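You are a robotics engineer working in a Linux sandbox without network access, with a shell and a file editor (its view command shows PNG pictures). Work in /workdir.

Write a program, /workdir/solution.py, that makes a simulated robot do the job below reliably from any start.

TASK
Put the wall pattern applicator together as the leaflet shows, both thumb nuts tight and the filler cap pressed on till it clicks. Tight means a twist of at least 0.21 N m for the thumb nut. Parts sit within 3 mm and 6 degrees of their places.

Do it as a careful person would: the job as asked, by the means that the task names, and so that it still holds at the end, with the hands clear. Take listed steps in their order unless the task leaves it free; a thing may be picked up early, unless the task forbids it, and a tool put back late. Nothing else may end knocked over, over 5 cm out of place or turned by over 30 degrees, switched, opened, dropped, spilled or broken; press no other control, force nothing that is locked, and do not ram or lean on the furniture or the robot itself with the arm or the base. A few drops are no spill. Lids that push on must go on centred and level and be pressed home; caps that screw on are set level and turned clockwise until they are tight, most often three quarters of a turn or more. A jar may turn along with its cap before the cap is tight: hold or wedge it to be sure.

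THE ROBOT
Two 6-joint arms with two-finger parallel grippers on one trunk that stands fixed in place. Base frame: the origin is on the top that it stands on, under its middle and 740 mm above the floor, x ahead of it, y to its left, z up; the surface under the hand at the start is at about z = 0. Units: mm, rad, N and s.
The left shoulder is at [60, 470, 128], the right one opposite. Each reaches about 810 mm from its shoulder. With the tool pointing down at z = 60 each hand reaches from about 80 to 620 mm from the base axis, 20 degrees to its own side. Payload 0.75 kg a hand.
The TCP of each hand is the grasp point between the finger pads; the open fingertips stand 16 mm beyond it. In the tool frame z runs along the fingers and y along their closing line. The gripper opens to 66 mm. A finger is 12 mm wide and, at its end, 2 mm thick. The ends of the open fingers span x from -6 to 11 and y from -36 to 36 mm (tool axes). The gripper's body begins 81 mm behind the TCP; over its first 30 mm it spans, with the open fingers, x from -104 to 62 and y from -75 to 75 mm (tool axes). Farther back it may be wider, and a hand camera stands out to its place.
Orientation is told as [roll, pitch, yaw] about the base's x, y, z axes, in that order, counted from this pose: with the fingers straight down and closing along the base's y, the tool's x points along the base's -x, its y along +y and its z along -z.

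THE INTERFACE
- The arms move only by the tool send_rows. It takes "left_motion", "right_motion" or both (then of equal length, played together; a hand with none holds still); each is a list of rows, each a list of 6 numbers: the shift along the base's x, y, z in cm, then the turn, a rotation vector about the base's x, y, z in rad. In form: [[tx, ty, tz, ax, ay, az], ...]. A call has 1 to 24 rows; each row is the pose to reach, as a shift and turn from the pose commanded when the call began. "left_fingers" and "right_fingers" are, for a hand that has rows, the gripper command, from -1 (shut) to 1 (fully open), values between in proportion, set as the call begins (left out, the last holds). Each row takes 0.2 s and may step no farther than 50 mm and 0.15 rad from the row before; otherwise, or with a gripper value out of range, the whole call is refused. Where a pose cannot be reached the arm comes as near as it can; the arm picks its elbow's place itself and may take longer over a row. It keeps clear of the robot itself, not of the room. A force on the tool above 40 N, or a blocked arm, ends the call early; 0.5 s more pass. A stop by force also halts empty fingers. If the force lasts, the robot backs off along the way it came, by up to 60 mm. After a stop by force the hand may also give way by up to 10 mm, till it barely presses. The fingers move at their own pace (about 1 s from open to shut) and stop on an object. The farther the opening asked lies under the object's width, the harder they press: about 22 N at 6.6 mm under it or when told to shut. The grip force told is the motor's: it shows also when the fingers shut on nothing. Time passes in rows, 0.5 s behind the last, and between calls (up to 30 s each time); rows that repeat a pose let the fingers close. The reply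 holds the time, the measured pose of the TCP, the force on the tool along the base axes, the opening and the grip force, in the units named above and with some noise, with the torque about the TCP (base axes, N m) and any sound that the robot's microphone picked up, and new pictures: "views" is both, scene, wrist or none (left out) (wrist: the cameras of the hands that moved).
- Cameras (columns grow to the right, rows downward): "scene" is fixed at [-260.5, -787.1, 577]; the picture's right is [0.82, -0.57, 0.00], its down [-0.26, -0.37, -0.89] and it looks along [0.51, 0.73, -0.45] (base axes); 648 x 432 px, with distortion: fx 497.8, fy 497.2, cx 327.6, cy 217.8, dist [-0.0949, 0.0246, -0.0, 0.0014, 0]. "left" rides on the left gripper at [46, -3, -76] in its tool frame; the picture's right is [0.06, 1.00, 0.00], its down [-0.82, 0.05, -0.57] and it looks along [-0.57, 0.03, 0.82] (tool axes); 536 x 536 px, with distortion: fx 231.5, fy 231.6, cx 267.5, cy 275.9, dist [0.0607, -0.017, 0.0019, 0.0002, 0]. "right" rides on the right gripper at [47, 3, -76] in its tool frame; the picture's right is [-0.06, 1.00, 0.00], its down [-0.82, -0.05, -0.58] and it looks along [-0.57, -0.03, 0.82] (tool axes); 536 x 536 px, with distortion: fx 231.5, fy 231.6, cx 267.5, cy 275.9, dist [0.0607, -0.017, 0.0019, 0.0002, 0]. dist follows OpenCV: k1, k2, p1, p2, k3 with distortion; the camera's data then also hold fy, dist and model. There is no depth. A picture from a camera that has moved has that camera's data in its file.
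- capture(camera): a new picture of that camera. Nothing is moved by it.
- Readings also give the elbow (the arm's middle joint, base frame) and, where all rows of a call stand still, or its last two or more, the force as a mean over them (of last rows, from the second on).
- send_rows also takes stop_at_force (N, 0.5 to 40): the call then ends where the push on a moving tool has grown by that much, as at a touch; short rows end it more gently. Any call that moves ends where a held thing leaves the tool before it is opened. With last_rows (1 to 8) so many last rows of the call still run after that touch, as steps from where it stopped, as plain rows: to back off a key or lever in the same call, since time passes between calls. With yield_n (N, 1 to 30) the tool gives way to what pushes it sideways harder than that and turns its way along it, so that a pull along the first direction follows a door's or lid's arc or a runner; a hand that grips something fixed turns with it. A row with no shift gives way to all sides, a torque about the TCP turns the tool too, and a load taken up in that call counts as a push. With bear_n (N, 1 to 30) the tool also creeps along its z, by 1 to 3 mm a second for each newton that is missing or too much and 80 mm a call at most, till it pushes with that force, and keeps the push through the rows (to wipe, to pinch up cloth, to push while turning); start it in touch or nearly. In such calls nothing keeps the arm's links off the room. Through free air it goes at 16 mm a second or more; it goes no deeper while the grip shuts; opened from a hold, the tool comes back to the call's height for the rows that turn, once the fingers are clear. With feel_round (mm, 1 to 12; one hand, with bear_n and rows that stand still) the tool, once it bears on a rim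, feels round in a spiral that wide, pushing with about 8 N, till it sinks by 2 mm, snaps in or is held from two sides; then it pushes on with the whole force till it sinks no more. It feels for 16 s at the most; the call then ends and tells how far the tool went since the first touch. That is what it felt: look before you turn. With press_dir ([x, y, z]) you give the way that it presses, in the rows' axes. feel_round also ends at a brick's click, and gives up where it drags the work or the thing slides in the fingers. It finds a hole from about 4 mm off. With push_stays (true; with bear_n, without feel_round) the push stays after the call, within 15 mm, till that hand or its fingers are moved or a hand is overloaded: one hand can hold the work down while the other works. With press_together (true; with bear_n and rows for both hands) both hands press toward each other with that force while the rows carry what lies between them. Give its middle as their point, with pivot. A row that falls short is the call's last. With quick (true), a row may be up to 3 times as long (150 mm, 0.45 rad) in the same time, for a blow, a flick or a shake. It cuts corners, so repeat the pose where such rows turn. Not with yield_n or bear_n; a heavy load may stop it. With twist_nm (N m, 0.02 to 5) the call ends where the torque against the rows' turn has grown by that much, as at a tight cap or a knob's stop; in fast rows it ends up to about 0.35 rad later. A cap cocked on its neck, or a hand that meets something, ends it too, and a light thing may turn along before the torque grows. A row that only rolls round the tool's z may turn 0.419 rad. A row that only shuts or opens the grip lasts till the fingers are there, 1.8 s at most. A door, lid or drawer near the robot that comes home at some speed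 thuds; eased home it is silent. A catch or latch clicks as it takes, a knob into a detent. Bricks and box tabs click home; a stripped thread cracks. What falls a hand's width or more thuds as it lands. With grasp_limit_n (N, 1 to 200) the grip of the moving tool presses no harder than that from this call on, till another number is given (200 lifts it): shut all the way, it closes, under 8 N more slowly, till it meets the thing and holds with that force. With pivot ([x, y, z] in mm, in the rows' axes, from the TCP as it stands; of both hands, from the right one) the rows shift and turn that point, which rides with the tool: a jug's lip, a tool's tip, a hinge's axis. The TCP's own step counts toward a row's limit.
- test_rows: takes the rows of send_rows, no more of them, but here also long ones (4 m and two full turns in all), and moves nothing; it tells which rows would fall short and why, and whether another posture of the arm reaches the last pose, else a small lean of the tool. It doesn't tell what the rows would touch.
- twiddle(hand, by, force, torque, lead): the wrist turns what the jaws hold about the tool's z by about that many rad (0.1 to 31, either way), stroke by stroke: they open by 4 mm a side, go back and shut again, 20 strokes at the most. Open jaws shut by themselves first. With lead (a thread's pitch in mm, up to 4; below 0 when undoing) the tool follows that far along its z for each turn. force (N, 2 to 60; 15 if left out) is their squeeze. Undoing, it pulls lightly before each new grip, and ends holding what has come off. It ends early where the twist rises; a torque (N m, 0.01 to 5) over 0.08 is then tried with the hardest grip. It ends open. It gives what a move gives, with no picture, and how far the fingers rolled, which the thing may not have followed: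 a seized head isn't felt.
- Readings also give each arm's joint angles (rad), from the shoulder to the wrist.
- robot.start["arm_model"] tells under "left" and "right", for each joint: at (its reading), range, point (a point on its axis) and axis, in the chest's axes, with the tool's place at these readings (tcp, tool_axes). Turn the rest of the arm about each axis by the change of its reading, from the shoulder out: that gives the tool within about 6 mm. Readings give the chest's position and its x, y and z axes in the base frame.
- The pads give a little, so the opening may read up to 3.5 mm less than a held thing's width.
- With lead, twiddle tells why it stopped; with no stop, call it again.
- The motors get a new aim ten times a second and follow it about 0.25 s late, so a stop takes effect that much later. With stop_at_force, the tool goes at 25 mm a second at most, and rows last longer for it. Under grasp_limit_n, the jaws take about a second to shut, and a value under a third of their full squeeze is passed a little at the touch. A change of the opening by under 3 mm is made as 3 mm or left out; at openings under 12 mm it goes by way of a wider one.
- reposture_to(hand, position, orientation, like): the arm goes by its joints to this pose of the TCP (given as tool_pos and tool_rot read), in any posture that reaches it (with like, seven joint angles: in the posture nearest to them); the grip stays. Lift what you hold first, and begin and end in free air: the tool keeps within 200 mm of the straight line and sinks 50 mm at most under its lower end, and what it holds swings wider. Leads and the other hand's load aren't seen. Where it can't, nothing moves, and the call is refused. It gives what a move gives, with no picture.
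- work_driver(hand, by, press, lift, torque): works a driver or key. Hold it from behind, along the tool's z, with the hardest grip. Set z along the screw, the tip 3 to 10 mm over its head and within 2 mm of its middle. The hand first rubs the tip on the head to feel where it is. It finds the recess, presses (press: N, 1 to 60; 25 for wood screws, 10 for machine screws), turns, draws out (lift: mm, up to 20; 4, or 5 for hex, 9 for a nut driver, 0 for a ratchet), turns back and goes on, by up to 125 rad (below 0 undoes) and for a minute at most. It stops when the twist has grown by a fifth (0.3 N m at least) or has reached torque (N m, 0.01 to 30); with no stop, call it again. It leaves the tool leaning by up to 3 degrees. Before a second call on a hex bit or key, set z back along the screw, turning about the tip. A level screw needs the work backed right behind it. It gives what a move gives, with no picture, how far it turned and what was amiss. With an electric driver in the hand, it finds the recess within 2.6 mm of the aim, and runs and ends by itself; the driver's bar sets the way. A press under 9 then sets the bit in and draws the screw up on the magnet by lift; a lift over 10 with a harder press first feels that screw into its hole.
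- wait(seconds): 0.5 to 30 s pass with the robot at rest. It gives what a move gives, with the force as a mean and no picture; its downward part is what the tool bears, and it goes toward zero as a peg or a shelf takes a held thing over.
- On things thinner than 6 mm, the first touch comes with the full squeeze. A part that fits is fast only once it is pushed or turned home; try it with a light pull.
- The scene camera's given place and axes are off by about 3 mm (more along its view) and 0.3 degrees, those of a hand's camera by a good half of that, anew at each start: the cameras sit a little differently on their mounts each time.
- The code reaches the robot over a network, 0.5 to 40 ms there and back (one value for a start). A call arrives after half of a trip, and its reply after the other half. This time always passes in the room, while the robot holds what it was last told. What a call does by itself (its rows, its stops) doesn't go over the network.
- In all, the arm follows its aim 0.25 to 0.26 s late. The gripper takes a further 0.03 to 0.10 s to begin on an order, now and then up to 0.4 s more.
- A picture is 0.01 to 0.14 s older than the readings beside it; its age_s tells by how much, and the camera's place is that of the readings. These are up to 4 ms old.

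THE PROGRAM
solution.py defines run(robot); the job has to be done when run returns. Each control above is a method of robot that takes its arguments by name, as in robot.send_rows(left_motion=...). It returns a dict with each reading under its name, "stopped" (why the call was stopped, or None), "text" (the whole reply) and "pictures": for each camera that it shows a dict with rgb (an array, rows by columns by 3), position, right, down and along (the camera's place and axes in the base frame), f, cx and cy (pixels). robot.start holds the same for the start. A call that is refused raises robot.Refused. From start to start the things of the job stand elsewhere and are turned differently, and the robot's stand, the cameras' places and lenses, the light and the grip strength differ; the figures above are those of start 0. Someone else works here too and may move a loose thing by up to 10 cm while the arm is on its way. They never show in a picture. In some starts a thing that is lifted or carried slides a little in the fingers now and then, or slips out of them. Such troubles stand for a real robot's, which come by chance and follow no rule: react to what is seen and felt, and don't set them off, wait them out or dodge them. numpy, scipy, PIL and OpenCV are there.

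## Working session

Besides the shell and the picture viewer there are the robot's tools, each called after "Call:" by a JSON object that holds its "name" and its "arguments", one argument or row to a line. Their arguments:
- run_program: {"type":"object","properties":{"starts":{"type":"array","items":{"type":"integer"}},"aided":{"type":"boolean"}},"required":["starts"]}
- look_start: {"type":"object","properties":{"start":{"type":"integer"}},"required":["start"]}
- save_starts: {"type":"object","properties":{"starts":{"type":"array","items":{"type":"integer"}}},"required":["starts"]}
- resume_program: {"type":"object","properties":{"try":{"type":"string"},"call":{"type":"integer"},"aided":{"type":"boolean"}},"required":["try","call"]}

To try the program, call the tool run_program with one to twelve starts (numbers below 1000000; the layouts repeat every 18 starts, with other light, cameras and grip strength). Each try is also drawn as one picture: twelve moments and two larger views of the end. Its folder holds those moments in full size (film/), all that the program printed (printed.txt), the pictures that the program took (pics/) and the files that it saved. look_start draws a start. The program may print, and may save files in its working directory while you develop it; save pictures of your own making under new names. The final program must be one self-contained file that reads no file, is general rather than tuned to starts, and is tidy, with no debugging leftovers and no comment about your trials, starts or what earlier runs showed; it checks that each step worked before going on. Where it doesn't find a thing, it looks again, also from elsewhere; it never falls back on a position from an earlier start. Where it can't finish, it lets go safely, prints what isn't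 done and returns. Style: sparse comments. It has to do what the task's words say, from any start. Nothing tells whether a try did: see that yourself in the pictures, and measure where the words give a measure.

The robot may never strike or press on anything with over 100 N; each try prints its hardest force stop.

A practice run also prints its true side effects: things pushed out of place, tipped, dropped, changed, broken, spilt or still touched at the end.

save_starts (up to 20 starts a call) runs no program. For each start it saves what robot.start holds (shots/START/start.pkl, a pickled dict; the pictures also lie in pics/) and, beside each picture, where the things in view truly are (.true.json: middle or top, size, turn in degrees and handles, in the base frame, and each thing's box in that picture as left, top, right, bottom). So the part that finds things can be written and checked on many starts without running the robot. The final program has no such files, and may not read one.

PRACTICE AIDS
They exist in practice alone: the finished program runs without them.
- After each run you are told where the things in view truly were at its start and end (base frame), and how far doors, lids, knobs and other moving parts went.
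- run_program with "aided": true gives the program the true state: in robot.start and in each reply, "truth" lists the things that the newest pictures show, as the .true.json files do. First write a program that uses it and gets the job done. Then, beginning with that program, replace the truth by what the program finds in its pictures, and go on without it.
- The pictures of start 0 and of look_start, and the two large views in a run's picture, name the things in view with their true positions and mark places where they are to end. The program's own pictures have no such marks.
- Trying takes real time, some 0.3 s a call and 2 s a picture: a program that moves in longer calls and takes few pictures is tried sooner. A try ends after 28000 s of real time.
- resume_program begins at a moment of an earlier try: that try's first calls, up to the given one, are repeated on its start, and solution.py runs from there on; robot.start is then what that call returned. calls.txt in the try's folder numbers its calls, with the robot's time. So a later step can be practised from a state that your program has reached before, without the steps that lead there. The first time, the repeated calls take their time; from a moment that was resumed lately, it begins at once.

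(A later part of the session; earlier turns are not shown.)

```bash
cd /workdir; cat p/0_base.py p/1_arm.py
```

```text
"""Assembles the wall pattern applicator with two arms and their wrist cameras.

Lengths are in mm, angles in rad, poses are 4x4 matrices in the base frame.
"""
import copy
import itertools
import math
from collections import namedtuple
from functools import cached_property

import cv2
import numpy as np
from scipy.optimize import least_squares
from scipy.spatial import ConvexHull
from scipy.spatial.transform import Rotation

X, Y, Z = np.eye(3)
DEG = math.pi / 180
norm = np.linalg.norm


class Trouble(Exception):
    """A step did not work out."""


# ---------------------------------------------------------------- poses

def shift(x=0.0, y=0.0, z=0.0):
    M = np.eye(4)
    M[:3, 3] = x, y, z
    return M


def turn(vector):
    M = np.eye(4)
    M[:3, :3] = cv2.Rodrigues(np.array(vector, float))[0]
    return M


def exp(d):
    M = turn(d[3:])
    M[:3, 3] = d[:3]
    return M


def log(M):
    return np.r_[M[:3, 3], Rotation.from_matrix(M[:3, :3]).as_rotvec()]


def inv(M):
    N = np.eye(4)
    N[:3, :3] = M[:3, :3].T
    N[:3, 3] = -M[:3, 3] @ M[:3, :3]
    return N


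def apply(M, points):
    return np.asarray(points, float) @ M[:3, :3].T + M[:3, 3]


def placed(M, point):
    """The orientation of M at another point."""
    N = M.copy()
    N[:3, 3] = point
    return N


def apart(A, B):
    """Distance and angle between two poses."""
    cos = (np.sum(A[:3, :3] * B[:3, :3]) - 1) / 2
    return norm(A[:3, 3] - B[:3, 3]), math.acos(min(1, max(-1, cos)))


DOWN = turn(math.pi * Y)


# ---------------------------------------------------------------- kinematics

SIDE = {"left": -1, "right": 1}
UPPER, FORE, HAND = math.hypot(59.5, 300), 300.0, 199.8
CRANK = math.atan2(59.5, 300)
LOW = np.array([-3.0, -1.75, 0.33, -2.9, 0.25, -2.97])
HIGH = np.array([3.0, 1.2, 3.03, 2.9, 2.15, 2.97])


def shoulder(side):
    return np.array([60.0, -470.0 * SIDE[side], 128.0])


def forward(side, q):
    s = SIDE[side]
    return (shift(*shoulder(side)) @ turn(s * q[0] * Z) @ turn(q[1] * Y) @ shift(59.5, 0, 300)
            @ turn(q[2] * Y) @ shift(z=FORE) @ turn(s * q[3] * Z) @ turn(q[4] * Y)
            @ turn(s * q[5] * Z) @ shift(z=HAND))


def inverse(side, M):
    s = SIDE[side]
    x, y, z = M[:3, 3] - HAND * M[:3, 2] - shoulder(side)
    cos = (x * x + y * y + z * z - UPPER ** 2 - FORE ** 2) / (2 * UPPER * FORE)
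    if abs(cos) > 1:
        return None
    bend, waist = math.acos(cos), math.atan2(y, x)
    lift = math.atan2(math.hypot(x, y), z) - math.atan2(FORE * math.sin(bend), UPPER + FORE * cos)
    ca, sa, cb, sb = math.cos(waist), math.sin(waist), math.cos(lift + bend), math.sin(lift + bend)
    W = np.array([[ca * cb, sa * cb, -sb], [-sa, ca, 0], [ca * sb, sa * sb, cb]]) @ M[:3, :3]
    return np.array([s * waist, lift - CRANK, bend + CRANK, s * math.atan2(W[1, 2], W[0, 2]),
                     math.acos(min(1, max(-1, W[2, 2]))), s * math.atan2(W[2, 1], -W[2, 0])])


def friction(q):
    """Half of each joint's dead band; it grows with the reach."""
    reach = UPPER * math.sin(q[1] + CRANK) + FORE * math.sin(q[1] + q[2])
    return np.array([5.5, 2 + 0.02 * max(reach, 200), 3.5 + 0.014 * max(reach, 200), 2.5, 2.0, 2.0]) * 1e-3


# ---------------------------------------------------------------- one arm

HOP = [(9, 2), (16, 6), (16, 6), (11, 3), (7, 0), (3, 0), (1, 0), (0, 0), (0, 0), (0, 0)]


class Arm:
    """Moves one arm by its true, calibrated tool pose, making up for the joints' friction."""

    def __init__(self, robot, side):
        self.robot, self.side = robot, side
        self.read(robot.start)
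        self.aim = self.q.copy()
        self.fix = np.zeros(15)  # joint offsets, base shift, flange error
        self.sightings = []
        self.mount = inv(self.reading) @ camera_pose(robot.start["pictures"][side])
        self.load = self.held = None  # the part in the fingers and its pose in the tool's axes
        self.parked = False

    def read(self, reply):
        side = self.side
        M = shift(*reply[side + "_tool_pos"])
        M[:3, :3] = Rotation.from_euler("xyz", reply[side + "_tool_rot"]).as_matrix()
        self.reading = M @ DOWN
        self.q = np.delete(reply[side + "_joint angles"], 2)
        finer = inverse(side, self.reading)
        if finer is not None and np.abs(finer - self.q).max() < 0.01:
            self.q = finer
        self.width = reply[side + "_gripper_width"]
        self.squeeze = reply[side + "_gripper_force"]
        self.force = np.array(reply[side + "_contact_force"])
        self.stopped, self.text = reply["stopped"], reply["text"]

    def tool(self, q=None, fix=None):
        q = self.q if q is None else q
        fix = self.fix if fix is None else fix
        return shift(*fix[6:9]) @ forward(self.side, q + fix[:6]) @ exp(fix[9:])

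    def solve(self, M, slack=0.0):
        """Joint readings that put the tool at M, or None."""
        q = inverse(self.side, shift(*-self.fix[6:9]) @ M @ inv(exp(self.fix[9:])))
        if q is None:
            return None
        q -= self.fix[:6]
        return q if (q > LOW - slack).all() and (q < HIGH + slack).all() else None

    def rows(self, aims):
        start = forward(self.side, self.aim)
        rows = []
        for aim in aims:
            M = forward(self.side, aim)
            rows.append([*(M[:3, 3] - start[:3, 3]) / 10, *log(M @ inv(start))[3:]])
        return rows

    def send(self, rows, opening=None, **options):
        options[self.side + "_motion"] = [[float(v) for v in row] for row in rows]
        if opening is not None:
            options[self.side + "_fingers"] = float(np.clip(opening / 33 - 1, -1, 1))
        self.read(self.robot.send_rows(**options))
        if self.stopped or "out of reach" in self.text:
            self.aim = self.q.copy()
            raise Trouble(self.stopped or "the arm fell short")

    def slacken(self):
        band = friction(self.q)
        self.aim = self.q + np.clip(self.aim - self.q, -band, band)

    def follow(self, path, **options):
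        """Runs through joint vectors, one a row, each joint's aim leading it by its friction."""
        self.slacken()
        start = mark = self.q
        way, lead, aims = np.zeros(6), self.aim - self.q, []
        for q in path:
            moving = np.abs(q - mark) > 2e-4
            way = np.where(moving, np.sign(q - mark), way)
            mark = np.where(moving, q, mark)
            lead = np.where(moving, way * friction(q), lead)
            aims.append(q + lead)
        for k in range(0, len(aims), 24):
            self.send(self.rows(aims[k:k + 24]), **options)
            self.aim = aims[k:k + 24][-1]
        slid = (way * (self.q - start) > 3e-4) | (np.abs(np.array(path) - start).max(0) > 0.02)
        self.aim = np.where(slid, self.q + lead, self.aim)
        self.slacken()

    def paced(self, way, step):
        """Samples way(0..1) into rows of at most step mm that ease out at the end."""
        ts = np.linspace(0, 1, 13)
        poses = [self.tool(way(t)) for t in ts]
        gaps = [apart(a, b) for a, b in zip(poses, poses[1:])]
        run = np.r_[0, np.cumsum([max(d / step, a / 0.1) + 1e-9 for d, a in gaps])]
        ease = min(0.7, run[-1] / 2)
        marks = np.linspace(0, run[-1] - ease, math.ceil(run[-1] - ease) + 1)[1:]
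        return [way(t) for t in np.interp([*marks, run[-1] - 0.3 * ease, run[-1], run[-1]], run, ts)]

    def straight(self, start, goal, step=30):
        twist = log(goal @ inv(start))[3:]

        def way(t):
            q = self.solve(placed(turn(t * twist) @ start, (1 - t) * start[:3, 3] + t * goal[:3, 3]), 0.07)
            if q is None:
                raise Trouble("out of reach")
            return q
        return self.paced(way, step)

    def line(self, goal, step=30, **options):
        self.follow(self.straight(self.tool(), goal, step), **options)

    def arc(self, start, goal):
        return self.paced(lambda t: start + t * (goal - start), 36)

    def swing(self, q, **options):
        self.follow(self.arc(self.q, q), **options)

    def step(self, shifts, twist=(0, 0, 0), **options):
        """Rows as plain shifts of the aim."""
        aimed = forward(self.side, self.aim)
        self.send([[*np.array(move) / 10, *twist] for move in shifts], **options)
        aim = inverse(self.side, placed(turn(twist) @ aimed, aimed[:3, 3] + shifts[-1]))
        self.aim = self.q.copy() if aim is None else aim

    def slide(self, move, **options):
        n = min(20, 1 + int(norm(move) / 2.5))
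        self.step([move * min(1, (k + 1) / n) for k in range(n + 2)], **options)

    def align(self, goal, at=(0, 0, 0), within=0.5, angle=0.02, tries=6):
        """Corrects the pose by hops that always end the same way, which leaves the joints' friction the same."""
        side = turn(heading(self, goal[:3, 3]) * Z)[:3, 1]
        for k in range(tries):
            tool = self.tool()
            twist = log(goal @ inv(tool))[3:]
            miss = apply(goal, at) - apply(tool, at)
            if k and norm(miss * [1, 1, 0.3]) < within + 0.08 * k and (norm(twist) < angle or k > 3):
                break
            twist *= norm(twist) > 0.8 * angle and k in (1, 3)
            move = (0.7 if k > 1 else 1) * miss - np.cross(twist, tool[:3, :3] @ at) + 3 * (k == 0) * Z
            self.step([move + up * Z + aside * side for up, aside in HOP], twist)
        return apply(self.tool(), at) - apply(goal, at)

    def grip(self, opening, rows=1, **options):
        self.send([[0] * 6] * rows, opening, **options)

    def look(self):
        return View(self, self.robot.capture(camera=self.side)["pictures"][self.side])
```

```bash
cd /workdir; cat p/2_view.py p/3_parts.py
```

```text
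# ---------------------------------------------------------------- shapes

def hull(corners):
    """A convex solid as rows (normal, offset); inside, every row is negative."""
    planes = ConvexHull(corners).equations
    return planes[np.unique(planes.round(4), axis=0, return_index=True)[1]]


def cuboid(low, high):
    return np.c_[np.r_[np.eye(3), -np.eye(3)], np.r_[-np.maximum(low, high), np.minimum(low, high)]]


def moved(solids, M):
    back = inv(M)
    return [solid @ back for solid in solids]


def hidden(solids, eye, points, grow):
    """Which points lie behind or inside the solids, grown by so many mm, seen from the eye."""
    mask = np.zeros(len(points), bool)
    rays = points - eye
    for solid in solids:
        slope = rays @ solid[:, :3].T + 1e-12
        t = (grow - solid[:, 3] - solid[:, :3] @ eye) / slope
        mask |= np.where(slope < 0, t, 0).max(1) < np.where(slope < 0, 1, t).min(1).clip(None, 1)
    return mask


def clearance(solids, points):
    if not len(points):
        return np.inf
    return min((points @ solid[:, :3].T + solid[:, 3]).max(1).min() for solid in solids)


class Shape:
    """Edges to look for in pictures, with solids and surface points to keep clear of."""

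    def __init__(self, spacing):
        self.spacing = spacing
        self.points, self.tangents, self.cloud = (np.zeros((0, 3)) for _ in range(3))
        self.solids, self.barrels = [], []

    def edges(self, points, tangents):
        self.points = np.r_[self.points, points]
        self.tangents = np.r_[self.tangents, np.broadcast_to(tangents, points.shape)]

    def line(self, a, b, spacing=None):
        a, b = np.array(a, float), np.array(b, float)
        length = norm(b - a)
        n = max(1, round(length / (spacing or self.spacing)))
        end = min(0.25, 0.8 / length)
        self.edges(a + (end + (1 - 2 * end) * (np.arange(n)[:, None] + 0.5) / n) * (b - a), (b - a) / length)

    def outline(self, corners, spacing=None):
        for a, b in zip(corners, corners[1:] + corners[:1]):
            self.line(a, b, spacing)

    def rectangle(self, x0, x1, y0, y1, z, spacing=None):
        self.outline([(x0, y0, z), (x1, y0, z), (x1, y1, z), (x0, y1, z)], spacing)

    def circle(self, centre, radius, n, axis=2):
        a = np.arange(n) * 2 * math.pi / n
        plane = np.roll(np.eye(3), -axis - 1, 0)[:2]
        self.edges(centre + radius * np.c_[np.cos(a), np.sin(a)] @ plane, np.c_[-np.sin(a), np.cos(a)] @ plane)

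    def box(self, low, high, drawn=False, grain=5):
        self.solids.append(cuboid(low, high))
        steps = [np.linspace(a, b, math.ceil(abs(b - a) / grain) + 1) for a, b in zip(low, high)]
        grid = np.stack(np.meshgrid(*steps), -1).reshape(-1, 3)
        self.cloud = np.r_[self.cloud, grid[((grid == low) | (grid == high)).any(1)]]
        if drawn:
            for z in low[2], high[2]:
                self.rectangle(low[0], high[0], low[1], high[1], z)
            for x, y in itertools.product((low[0], high[0]), (low[1], high[1])):
                self.line((x, y, low[2]), (x, y, high[2]), 2)

    def barrel(self, foot, radius, length, n=0, axis=2):
        axes, foot = np.roll(np.eye(3), -axis - 1, 0), np.array(foot, float)
        sides = 8 if radius < 5 else 20
        a = np.arange(sides) * 2 * math.pi / sides
        ring = np.c_[np.cos(a), np.sin(a)] @ axes[:2]
        normals = np.r_[ring, [axes[2], -axes[2]]]
        self.solids.append(np.c_[normals, -normals @ foot - np.r_[[radius * math.cos(a[1] / 2)] * sides, length, 0]])
        along = np.linspace(0, length, math.ceil(length / 5) + 1)[:, None, None] * axes[2]
        self.cloud = np.r_[self.cloud, (foot + radius * ring + along).reshape(-1, 3), [foot, foot + length * axes[2]]]
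        if n:
            self.barrels.append((foot, axes[2], radius, length * np.linspace(0.15, 0.85, n)[:, None]))

    def seen_from(self, eye):
        """Edge points and tangents that the shape itself does not hide."""
        points, tangents = [self.points], [self.tangents]
        for foot, axis, radius, heights in self.barrels:
            out = eye - foot - axis * ((eye - foot) @ axis)
            k = min(radius / norm(out), 1)
            out = out / norm(out)
            across = np.cross(axis, out) * math.sqrt(1 - k * k)
            for side in -1, 1:
                points.append(foot + radius * (k * out + side * across) + heights * axis)
                tangents.append(np.broadcast_to(axis, points[-1].shape))
        points, tangents = np.concatenate(points), np.concatenate(tangents)
        shown = ~hidden(self.solids, eye, points, -0.15)
        return points[shown], tangents[shown]


FINGER = np.array([(-1.4, 0, 16.6), (8.4, 0, 16.6), (8.4, 1.9, 16.6), (-1.4, 1.9, 16.6), (16.7, 20.3, -25),
                   (-16, 20.3, -25), (-27, 3, -55), (24, 3, -55), (24, 30, -60), (-27, 30, -60)])
FINGER_SOLID = hull(FINGER)
PALM = [((-35, -75, -112), (25, 75, -75)), ((-105, -23, -128), (-35, 23, -80)),
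        ((25, -12, -100), (56, 12, -50)), ((-40, -40, -235), (62, 40, -100))]
PALM_SOLIDS = [cuboid(*box) for box in PALM]
PALM_CORNERS = np.array([corner for box in PALM for corner in itertools.product(*zip(*box))], float)


def finger_solids(width):
    solid = FINGER_SOLID @ shift(y=-width / 2)
    return [solid, solid * [1, -1, 1, 1]]


def finger_corners(width):
    corners = FINGER + width / 2 * Y
    return [corners, corners * [1, -1, 1]]


def finger_shape(width):
    shape = Shape(1.5)
    for s in -1, 1:
        y = s * width / 2
        shape.line((8.42, y + s * 1.88, 16.6), (16.65, y + s * 20.32, -25))
        shape.line((-1.4, y - s * 0.08, 16.6), (-23.56, y + s * 6.02, -45))
        shape.line((-1.4, y - s * 0.08, 16.6), (8.42, y - s * 0.08, 16.6), 1)
    return shape


# ---------------------------------------------------------------- pictures

def camera_pose(picture):
    u, _, v = np.linalg.svd(np.array([picture["right"], picture["down"], picture["along"]]).T)
    M = shift(*picture["position"])
    M[:3, :3] = u @ v
    return M


class View:
    """A picture from a wrist camera."""

    def __init__(self, arm, picture):
        self.arm, self.q, self.width = arm, arm.q.copy(), arm.width
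        self.rgb = picture["rgb"]
        self.size = self.rgb.shape[0]
        self.lens = np.array([[picture["f"], 0, picture["cx"]], [0, picture["fy"], picture["cy"]], [0, 0, 1]])
        self.dist = np.array(picture["dist"], float)
        self.image = cv2.GaussianBlur(self.rgb.astype(np.float32), (0, 0), 0.6)
        self.update()

    def update(self):
        self.tool = self.arm.tool(self.q)
        self.pose = self.tool @ self.arm.mount
        self.eye, self.back = self.pose[:3, 3], inv(self.pose)

    def pixels(self, points):
        points = apply(self.back, points)
        k1, k2, p1, p2 = self.dist[:4]
        x, y = (np.clip(points[..., i] / np.maximum(points[..., 2], 1e-3), -1.6, 1.6) for i in (0, 1))
        r = x * x + y * y
        k = 1 + r * (k1 + k2 * r)
        u = x * k + 2 * p1 * x * y + p2 * (r + 2 * x * x)
        v = y * k + p1 * (r + 2 * y * y) + 2 * p2 * x * y
        return np.stack([u, v], -1) * self.lens.diagonal()[:2] + self.lens[:2, 2]

    def ground(self, pixels, z):
        """Where the pixels' rays meet the level z."""
        flat = cv2.undistortPoints(np.array(pixels, float).reshape(-1, 1, 2), self.lens, self.dist)[:, 0]
        rays = np.c_[flat, np.ones(len(flat))] @ self.pose[:3, :3].T
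        return self.eye + rays * ((z - self.eye[2]) / np.minimum(rays[:, 2], -1e-3))[:, None]

    @cached_property
    def free(self):
        """Pixels that the fingers leave free."""
        mask = np.ones((self.size, self.size), np.uint8)
        t = np.linspace(0, 1, 7)[:, None, None, None]
        for corners in finger_corners(self.width):
            chords = (t * corners[:, None] + (1 - t) * corners).reshape(-1, 3)
            cv2.fillConvexPoly(mask, cv2.convexHull(self.pixels(apply(self.tool, chords)).astype(np.int32)), 0)
        mask[[0, -1]] = mask[:, [0, -1]] = mask[int(0.8 * self.size):] = 0
        return cv2.erode(mask, np.ones((7, 7))) > 0

    def sample(self, layer, pixels):
        at = (pixels + 0.5).astype(int).clip(0, self.size - 1)
        return layer[at[..., 1], at[..., 0]]

    def shows(self, points):
        return self.sample(self.free, self.pixels(points))

    @cached_property
    def contrast(self):
        """How well an edge of each of eight directions fits at each pixel."""
        image = cv2.GaussianBlur(self.image, (0, 0), 0.8)
        gx, gy = cv2.Sobel(image, -1, 1, 0) / 8, cv2.Sobel(image, -1, 0, 1) / 8
        xx, xy, yy = (gx * gx).sum(2), (gx * gy).sum(2), (gy * gy).sum(2)
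        slopes = [np.sqrt(np.abs(xx * c * c + 2 * xy * c * s + yy * s * s))
                  for c, s in ((math.cos(a), math.sin(a)) for a in np.arange(8) * math.pi / 8)]
        total = np.sqrt(xx + yy) + 8
        return np.array([100 * (slopes[k] - slopes[k - 4]) / total * self.free for k in range(8)], np.int8)

    @cached_property
    def colours(self):
        """Hue in degrees, saturation and value, with the colour cast taken out."""
        image = self.image
        top, bottom = image.max(2), image.min(2)
        grey = image[(top - bottom < 0.25 * top) & (top > 60) & (top < 230) & self.free]
        gain = np.median(grey / grey.mean(1, keepdims=True), 0) if len(grey) > 5000 else 1
        return cv2.split(cv2.cvtColor((image / gain).astype(np.float32), cv2.COLOR_RGB2HSV))


# ---------------------------------------------------------------- fitting shapes to pictures

def trace(view, shape, M, blinds=None):
    """The shape's visible edge points with their pixels and the edges' normals there."""
    points, tangents = shape.seen_from(apply(inv(M), view.eye))
    world = apply(M, points)
    pixels = view.pixels(world)
    keep = (pixels > 4).all(1) & (pixels < view.size - 5).all(1)
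    if blinds is not None:
        keep &= ~hidden(moved(finger_solids(view.width), view.tool), view.eye, world, 1.3)
        keep &= ~hidden(blinds, view.eye, world, 0.8)
    along = view.pixels(world[keep] + 0.1 * tangents[keep] @ M[:3, :3].T) - pixels[keep]
    along /= norm(along, axis=1, keepdims=True) + 1e-12
    return points[keep], pixels[keep], along[:, ::-1] * [-1, 1]


def match(view, pixels, normals, reach):
    """Offset along each normal to the likeliest edge within reach, and a weight for it."""
    steps = np.arange(-reach - 1.5, reach + 1.6, 0.5)
    line = pixels[:, None] + normals[:, None] * steps[:, None]
    aside = (normals[:, ::-1] * [-1, 1])[:, None]
    profile = sum(cv2.remap(view.image, (line + k * aside).astype(np.float32), None, cv2.INTER_CUBIC,
                            borderMode=cv2.BORDER_REPLICATE) for k in (-1, 0, 1)) / 3
    slope = norm(profile[:, 2:] - profile[:, :-2], axis=2)
    before, here, after = slope[:, :-2], slope[:, 1:-1], slope[:, 2:]
    merit = ((here >= after) & (here > before)) * np.minimum(here, 25) * np.exp(-1.4 * (steps[2:-2] / reach) ** 2)
    best = np.arange(len(pixels)), merit.argmax(1)
    a, b, c = before[best], here[best], after[best]
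    offset = steps[2:-2][best[1]] + 0.25 * (a - c) / np.minimum(a - 2 * b + c, -1e-6)
    return offset, ((merit[best] > 0) & (b > 4.5)) * np.minimum(b / 20, 1)


Fit = namedtuple("Fit", "pose score count information")


def fit(shape, M, views, doubt, reaches=(4, 3, 2, 1.5), blinds=(), axes=None):
    """Refines the pose M; doubt is how far off it may be along and about the given axes."""
    axes = placed(np.eye(4), M[:3, 3]) if axes is None else axes
    local = inv(axes) @ M
    prior = np.diag(1 / np.array(doubt, float) ** 2)
    d, information, good, count = np.zeros(6), prior, 0, 0
    for reach in (*reaches, reaches[-1]):
        M = axes @ exp(d) @ local
        slopes, offsets, weights = [], [], []
        for view in views:
            points, pixels, normals = trace(view, shape, M, blinds)
            if len(points):
                world = apply(M, points)
                push = np.stack([((view.pixels(world + 0.01 * e) - pixels) * normals).sum(1) * 100
                                 for e in axes[:3, :3].T], 1)
                slopes.append(np.c_[push, np.cross(apply(exp(d) @ local, points) - d[:3], push)])
                for store, value in zip((offsets, weights), match(view, pixels, normals, reach)):
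                    store.append(value)
        if not slopes:
            return Fit(M, 0, 0, prior)
        J, offset, weight = np.concatenate(slopes), np.concatenate(offsets), np.concatenate(weights)
        step = np.zeros(6)
        for scale in 0.6, 0.4, 0.25, 0.25:
            w = weight ** 2 / (1 + ((offset - J @ step) / (scale * reach)) ** 2)
            information = J.T @ (J * w[:, None]) + prior
            step = np.linalg.solve(information, J.T @ (w * offset) - prior @ d)
        d = d + step
        good, count = ((np.abs(offset - J @ step) < 0.7) & (weight > 0)).sum(), len(offset)
    return Fit(axes @ exp(d) @ local, good / count, count, information)


def search(shape, guesses, views, reach, step, best=3):
    """Slides each guess over the table and returns the poses whose edges fit best."""
    span = np.arange(-reach, reach + 0.01, step)
    moves = np.stack(np.meshgrid(span, span), -1).reshape(-1, 2)
    found = []
    for M in guesses:
        total, count = 0, 10
        for view in views:
            points, pixels, normals = trace(view, shape, M)
            pick = np.flatnonzero(view.sample(view.free, pixels))
            pick = pick[::1 + len(pick) // 120]
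            world, pixels = apply(M, points[pick]), pixels[pick]
            way = np.round(np.arctan2(normals[pick, 1], normals[pick, 0]) * 8 / math.pi).astype(int) % 8
            drift = np.stack([view.pixels(world + e) - pixels for e in (X, Y)], 1)
            at = (pixels[:, None] + moves @ drift + 0.5).astype(int).clip(0, view.size - 1)
            total = total + view.contrast[way[:, None], at[..., 1], at[..., 0]].sum(0)
            count += len(pick)
        found.append((total.max() / count, shift(*moves[total.argmax()]) @ M))
    return [M for _, M in sorted(found, key=lambda f: -f[0])[:best]]


def best_fit(shape, guesses, views, doubt, **options):
    return max((fit(shape, M, views, doubt, **options) for M in guesses),
               key=lambda f: f.score * f.count / (f.count + 10))


# ---------------------------------------------------------------- the kit

TOP = 56  # the frame's top above the table
RAIL = 107  # pockets and studs lie this far to each side
STUD, PIN, SLOT, NECK = -26, 26, 86, (120, -50)


def frame_shape():
    shape = Shape(4)
    for s in -1, 1:
        shape.box((-88, s * 96, 0), (140, s * 118, TOP))
        shape.line((-88, s * 118, TOP), (140, s * 118, TOP))
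        shape.line((-88, s * 96, TOP), (83, s * 96, TOP))
        shape.line((-88, s * 96, TOP), (-88, s * 118, TOP))
        for x in -88, 140:
            shape.line((x, s * 118, 28), (x, s * 118, TOP))
        for x in -52, 0, 52:
            shape.rectangle(x - 10.4, x + 10.4, s * RAIL - 7.4, s * RAIL + 7.4, TOP, 2)
        for x in SLOT - 2, SLOT + 2:
            shape.line((x, s * 96, TOP), (x, s * RAIL, TOP), 2)
        shape.line((SLOT - 2, s * RAIL, TOP), (SLOT + 2, s * RAIL, TOP), 2)
        shape.barrel((STUD, s * RAIL, TOP), 3, 34)
        shape.barrel((PIN, s * RAIL, TOP), 3, 28)
    shape.box((96, -96, 0), (140, 96, TOP))
    shape.line((96, -96, TOP), (96, 96, TOP))
    shape.line((140, -118, TOP), (140, 118, TOP))
    shape.box((-88, -96, 0), (-83, 96, 42))
    for x in -88, -83:
        shape.line((x, -96, 42), (x, 96, 42))
    shape.barrel((*NECK, TOP), 10, 8, 3)
    for radius in 10, 6.5:
        shape.circle((*NECK, TOP + 8), radius, 24)
    shape.barrel((140, 0, 40), 15, 94, axis=0)
    return shape


def block_shape():
    shape = Shape(1.6)
    half = [(10, 0), (10, 26), (7.3, 26), (4.3, 22), (4.3, 12.5)]
    profile = half + [(-x, z) for x, z in half[::-1]]
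    for y in -7, 7:
        shape.outline([(x, y, z) for x, z in profile])
    for x, z in profile:
        if z != 22:
            shape.line((x, -7, z), (x, 7, z))
    shape.box((-10, -7, 0), (10, 7, 12.5))
    for s in -1, 1:
        shape.box((s * 10, -7, 0), (s * 4.3, 7, 22))
        shape.box((s * 10, -7, 0), (s * 7.3, 7, 26))
    return shape


def roller_shape():
    shape = Shape(4)
    shape.barrel((0, -74.5, 0), 25, 149, 30, axis=1)
    for s in -1, 1:
        shape.circle((0, s * 74.2, 0), 24.5, 30, axis=1)
        shape.barrel((0, s * 84.75 - 10.25, 0), 9.7, 20.5, 8, axis=1)
        shape.circle((0, s * 95, 0), 9.2, 16, axis=1)
        shape.barrel((0, s * 105.5 - 10.5, 0), 4, 21, 6, axis=1)
    return shape


def wiper_shape():
    shape = Shape(4)
    shape.box((-1.5, -106, 0), (1.5, 106, 33), drawn=True)
    shape.box((-5, -69, 33), (5, 69, 45), drawn=True)
    return shape


def bar_shape():
    shape = Shape(3)
    shape.box((-68, -10, 0), (68, 10, 10), drawn=True)
    for x, z in itertools.product((STUD, PIN), (0, 10)):
        shape.circle((x, 0, z), 3.5, 16)
    return shape


def nut_shape():
    shape = Shape(2)
    shape.barrel((0, 0, 6), 14.1, 10, 4)
    shape.barrel((0, 0, 0), 7, 6)
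    for z, radius, n in (6, 14.1, 30), (16, 14.1, 30), (16, 3, 14), (0, 3, 14):
        shape.circle((0, 0, z), radius, n)
    return shape


def cap_shape():
    shape = Shape(2)
    shape.barrel((0, 0, 0), 13.8, 16, 5)
    for z in 0, 16:
        shape.circle((0, 0, z), 13.8 if z == 0 else 13.6, 30)
    return shape


FRAME = frame_shape()
```

```bash
cd /workdir; cat p/4_calib.py p/5_plan.py
```

```text
# ---------------------------------------------------------------- calibration

def heading(arm, point):
    x, y, _ = point - shoulder(arm.side)
    return math.atan2(y, x)


def outward(azimuth, tilt=0.0, lean=0.0, spin=0.0):
    """Tool orientation that points down, tilted away along the azimuth."""
    return turn(azimuth * Z) @ turn(-tilt * Y) @ turn(lean * X) @ turn(spin * Z) @ DOWN


def around_shoulder(arm, azimuth, radius, z, tilt=0):
    a = SIDE[arm.side] * azimuth * DEG
    x, y, _ = shoulder(arm.side)
    return placed(outward(a, tilt * DEG), (x + radius * math.cos(a), y + radius * math.sin(a), z))


def viewpoint(arm, point, distance, tilt=0, lean=0, spin=0):
    """Joints that show the point above the fingertips, tilting farther as the reach needs it."""
    for more in range(0, 65, 5):
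        R = outward(heading(arm, point), (tilt + more) * DEG, lean * DEG, spin * DEG)
        q = arm.solve(placed(R, point - R[:3, :3] @ (arm.mount[:3, 3] + distance * np.array([-0.15, 0, 0.99]))))
        if q is not None and q[2] > 0.65:
            return q
    return None


def find_mount(arm, views):
    """Finds how the camera sits on the hand from the fingers' outline."""
    blend = copy.copy(views[0])
    blend.image = np.mean([view.image for view in views], 0)
    found = fit(finger_shape(blend.width), blend.tool, [blend], [2, 2, 2, 0.002, 0.002, 0.002],
                (12, 10, 8, 5, 3, 2), None, blend.pose)
    if found.score > 0.5:
        arm.mount = inv(found.pose) @ blend.pose


def frame_outline(views):
    """Rough middle and turn (but for quarter turns) of the green frame."""
    x, y = np.meshgrid(np.arange(0, 800, 4.0), np.arange(-600, 600, 4.0))
    grid = np.stack([x, y, np.full_like(x, TOP - 10)], -1)
    votes, seen = 0, 0
    for view in views:
        hue, saturation, value = view.colours
        pixels = view.pixels(grid)
        green = (hue > 95) & (hue < 165) & (saturation > 0.15) & (value > 25) & view.free
        votes, seen = votes + view.sample(green, pixels), seen + view.sample(view.free, pixels)
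    mask = cv2.morphologyEx((votes > 0.45 * seen).astype(np.uint8), cv2.MORPH_OPEN, np.ones((7, 7)))
    n, labels, stats, _ = cv2.connectedComponentsWithStats(mask)
    if n < 2 or stats[1:, 4].max() < 1200:
        return None
    middle, _, angle = cv2.minAreaRect(grid[labels == 1 + stats[1:, 4].argmax()][:, :2].astype(np.float32))
    return shift(*middle) @ turn(angle * DEG * Z)


def sight_frame(view, guesses, wide):
    """Fits the frame in one picture and keeps the result to calibrate that arm."""
    if wide:
        tips = [(0, 0, 0), (0.05, 0, 0), (-0.05, 0, 0), (0, 0.05, 0), (0, -0.05, 0)]
        eye = shift(*view.eye)
        guesses = [eye @ turn(tip) @ inv(eye) @ M @ turn(a * Z)
                   for M in guesses for tip in tips for a in np.arange(-0.09, 0.1, 0.03)]
        guesses = [placed(M, (*view.ground(view.pixels(M[:3, 3]), 0)[0, :2], 0)) for M in guesses]
    guesses = search(FRAME, guesses, [view], 44 if wide else 14, 2, 4 if wide else 1)
    M = best_fit(FRAME, guesses, [view], [15] * 3 + [0.06] * 3, reaches=(8, 6, 4, 3, 2)).pose
    found = fit(FRAME, M, [view], [15] * 3 + [0.06] * 3, (2, 1.5), axes=M)
    if found.score < 0.65 or found.count < 150:
        return None
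    lever = inv(found.pose) @ view.pose
    carry = np.block([[np.eye(3), np.cross(np.eye(3), lever[:3, 3])], [np.zeros((3, 3)), np.eye(3)]])
    spread = np.linalg.inv(found.information) + carry @ np.diag([0.25 ** 2] * 3 + [6e-4 ** 2] * 3) @ carry.T
    view.arm.sightings.append((view.q, lever, np.linalg.cholesky(np.linalg.inv(spread)).T))
    return found.pose


def calibrate(arms, frame):
    """Fits each arm's errors and the frame's pose to all sightings; returns that pose."""
    doubt = np.r_[[0.05] * 6, [4] * 3, [0.6] * 3, [0.003] * 3]

    def pose(x):
        return shift(*x[:2]) @ turn(x[2] * Z)

    def misfit(x):
        out = []
        for arm, fix in zip(arms, x[3:].reshape(2, -1)):
            out.append(fix / doubt)
            for q, lever, weight in arm.sightings:
                out.append(weight @ log(lever @ inv(arm.tool(q, fix) @ arm.mount) @ pose(x)))
        return np.concatenate(out)

    start = np.r_[frame[:2, 3], math.atan2(frame[1, 0], frame[0, 0]), arms[0].fix, arms[1].fix]
    x = least_squares(misfit, start, loss="soft_l1", f_scale=3, x_scale=np.r_[5, 5, 0.02, doubt, doubt],
                      ftol=1e-3, max_nfev=15).x
    arms[0].fix, arms[1].fix = x[3:].reshape(2, -1)
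    return pose(x)


# ---------------------------------------------------------------- parts and ways to hold them

Kind = namedtuple("Kind", "name shape twins holds entry loose")
Hold = namedtuple("Hold", "pose width cost")


def holds(centre, width, spins, reach, tilts=range(-50, 51, 10), leans=(0,), ahead=2.0, cost=0.0):
    """Tool poses in a part's frame; the fingertips pass the centre by reach."""
    return [Hold(shift(*centre) @ turn(lean * DEG * Y) @ turn((spin + flip) * DEG * Z) @ DOWN @ turn(tilt * DEG * Y)
                 @ shift(-ahead, 0, reach - 16.6), width, cost + (tilt / 30) ** 2 + (lean / 30) ** 2)
            for lean in leans for spin in spins for flip in (0, 180) for tilt in tilts]


HALVES = [np.eye(4), turn(math.pi * Z)]
ROUND = [turn(a * DEG * Z) for a in range(0, 360, 30)]
BLOCK = Kind("bearing block", block_shape(), HALVES, holds((0, 0, 13), 14, [0], 3), 12, 3)
ROLLER = Kind("roller", roller_shape(), HALVES, holds((0, 0, 0), 50, [90], 3, leans=(-20, -10, 0, 10, 20)), 14, 4)
WIPER = Kind("wiper", wiper_shape(), HALVES, holds((0, 0, 39), 10, [90], 5), 20, 1)
BAR = Kind("keeper bar", bar_shape(), HALVES, holds((0, 0, 7), 20, [0], 5), 20, 1)
NUT = Kind("thumb nut", nut_shape(), ROUND, holds((0, 0, 10), 28, range(0, 180, 15), 6, ahead=0), 10, 1)
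CAP = Kind("filler cap", cap_shape(), ROUND, holds((0, 0, 10), 28, range(0, 180, 15), 5), 8, 1)


class Part:
    def __init__(self, kind, pose):
        self.kind, self.shape, self.pose = kind, kind.shape, pose
        self.seat = None


def surroundings():
    """The leaflet that leans beyond the frame's handle, and the jig, in the frame's axes."""
    shape = Shape(1)
    for k in range(9):
        shape.box((215 + 22 * k, 22, 0), (237 + 22 * k, 458, 30 * k + 35), grain=20)
    shape.box((-100, -130, 0), (152, 130, 24), grain=8)
    return shape


def trunk():
    shape = Shape(1)
    shape.barrel((0, 0, 0), 52, 40)
    shape.barrel((0, 0, 0), 28, 400)
    return shape


SURROUNDINGS, TRUNK = surroundings(), trunk()
FINGER_POINTS = np.array([FINGER[a] + t * (FINGER[b] - FINGER[a]) for t in np.linspace(0, 1, 9)
                          for a, b in ((0, 1), (2, 3), (2, 4), (3, 5), (0, 6), (1, 7))])


def room(tool, opening, things):
    """The hand's least distance from the table and from the things."""
    fingers = FINGER_POINTS + opening / 2 * Y
    points = apply(tool, np.r_[fingers, fingers * [1, -1, 1]])
    palm = apply(tool, PALM_CORNERS)
    least = min(points[:, 2].min(), palm[:, 2].min())
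    solids = finger_solids(opening) + PALM_SOLIDS
    for shape, M in things:
        cloud = apply(inv(tool) @ M, shape.cloud)
        cloud = cloud[(np.abs(cloud[:, :2]) < 125).all(1) & (cloud[:, 2] < 36)]
        if len(cloud):
            least = min(least, clearance(solids, cloud), clearance(shape.solids, apply(inv(M), points)))
    return least


def strain(arm, tool):
    """How awkward it is for the arm to work at this pose; None where it cannot."""
    low, high = arm.solve(tool, -0.04), arm.solve(shift(z=30) @ tool, -0.02)
    if low is None or high is None:
        return None
    margin = np.minimum(low - LOW, HIGH - low)
    return (0.12 / (margin + 0.05)).clip(0.25).sum() - 1.5 + (low[5] / 2.5) ** 2 + max(0, 1.0 - low[2]) * 2


def passable(tool, opening, things, least):
    return all(room(shift(z=z) @ tool, opening, things) > least for z in (0, 12, 30))
```

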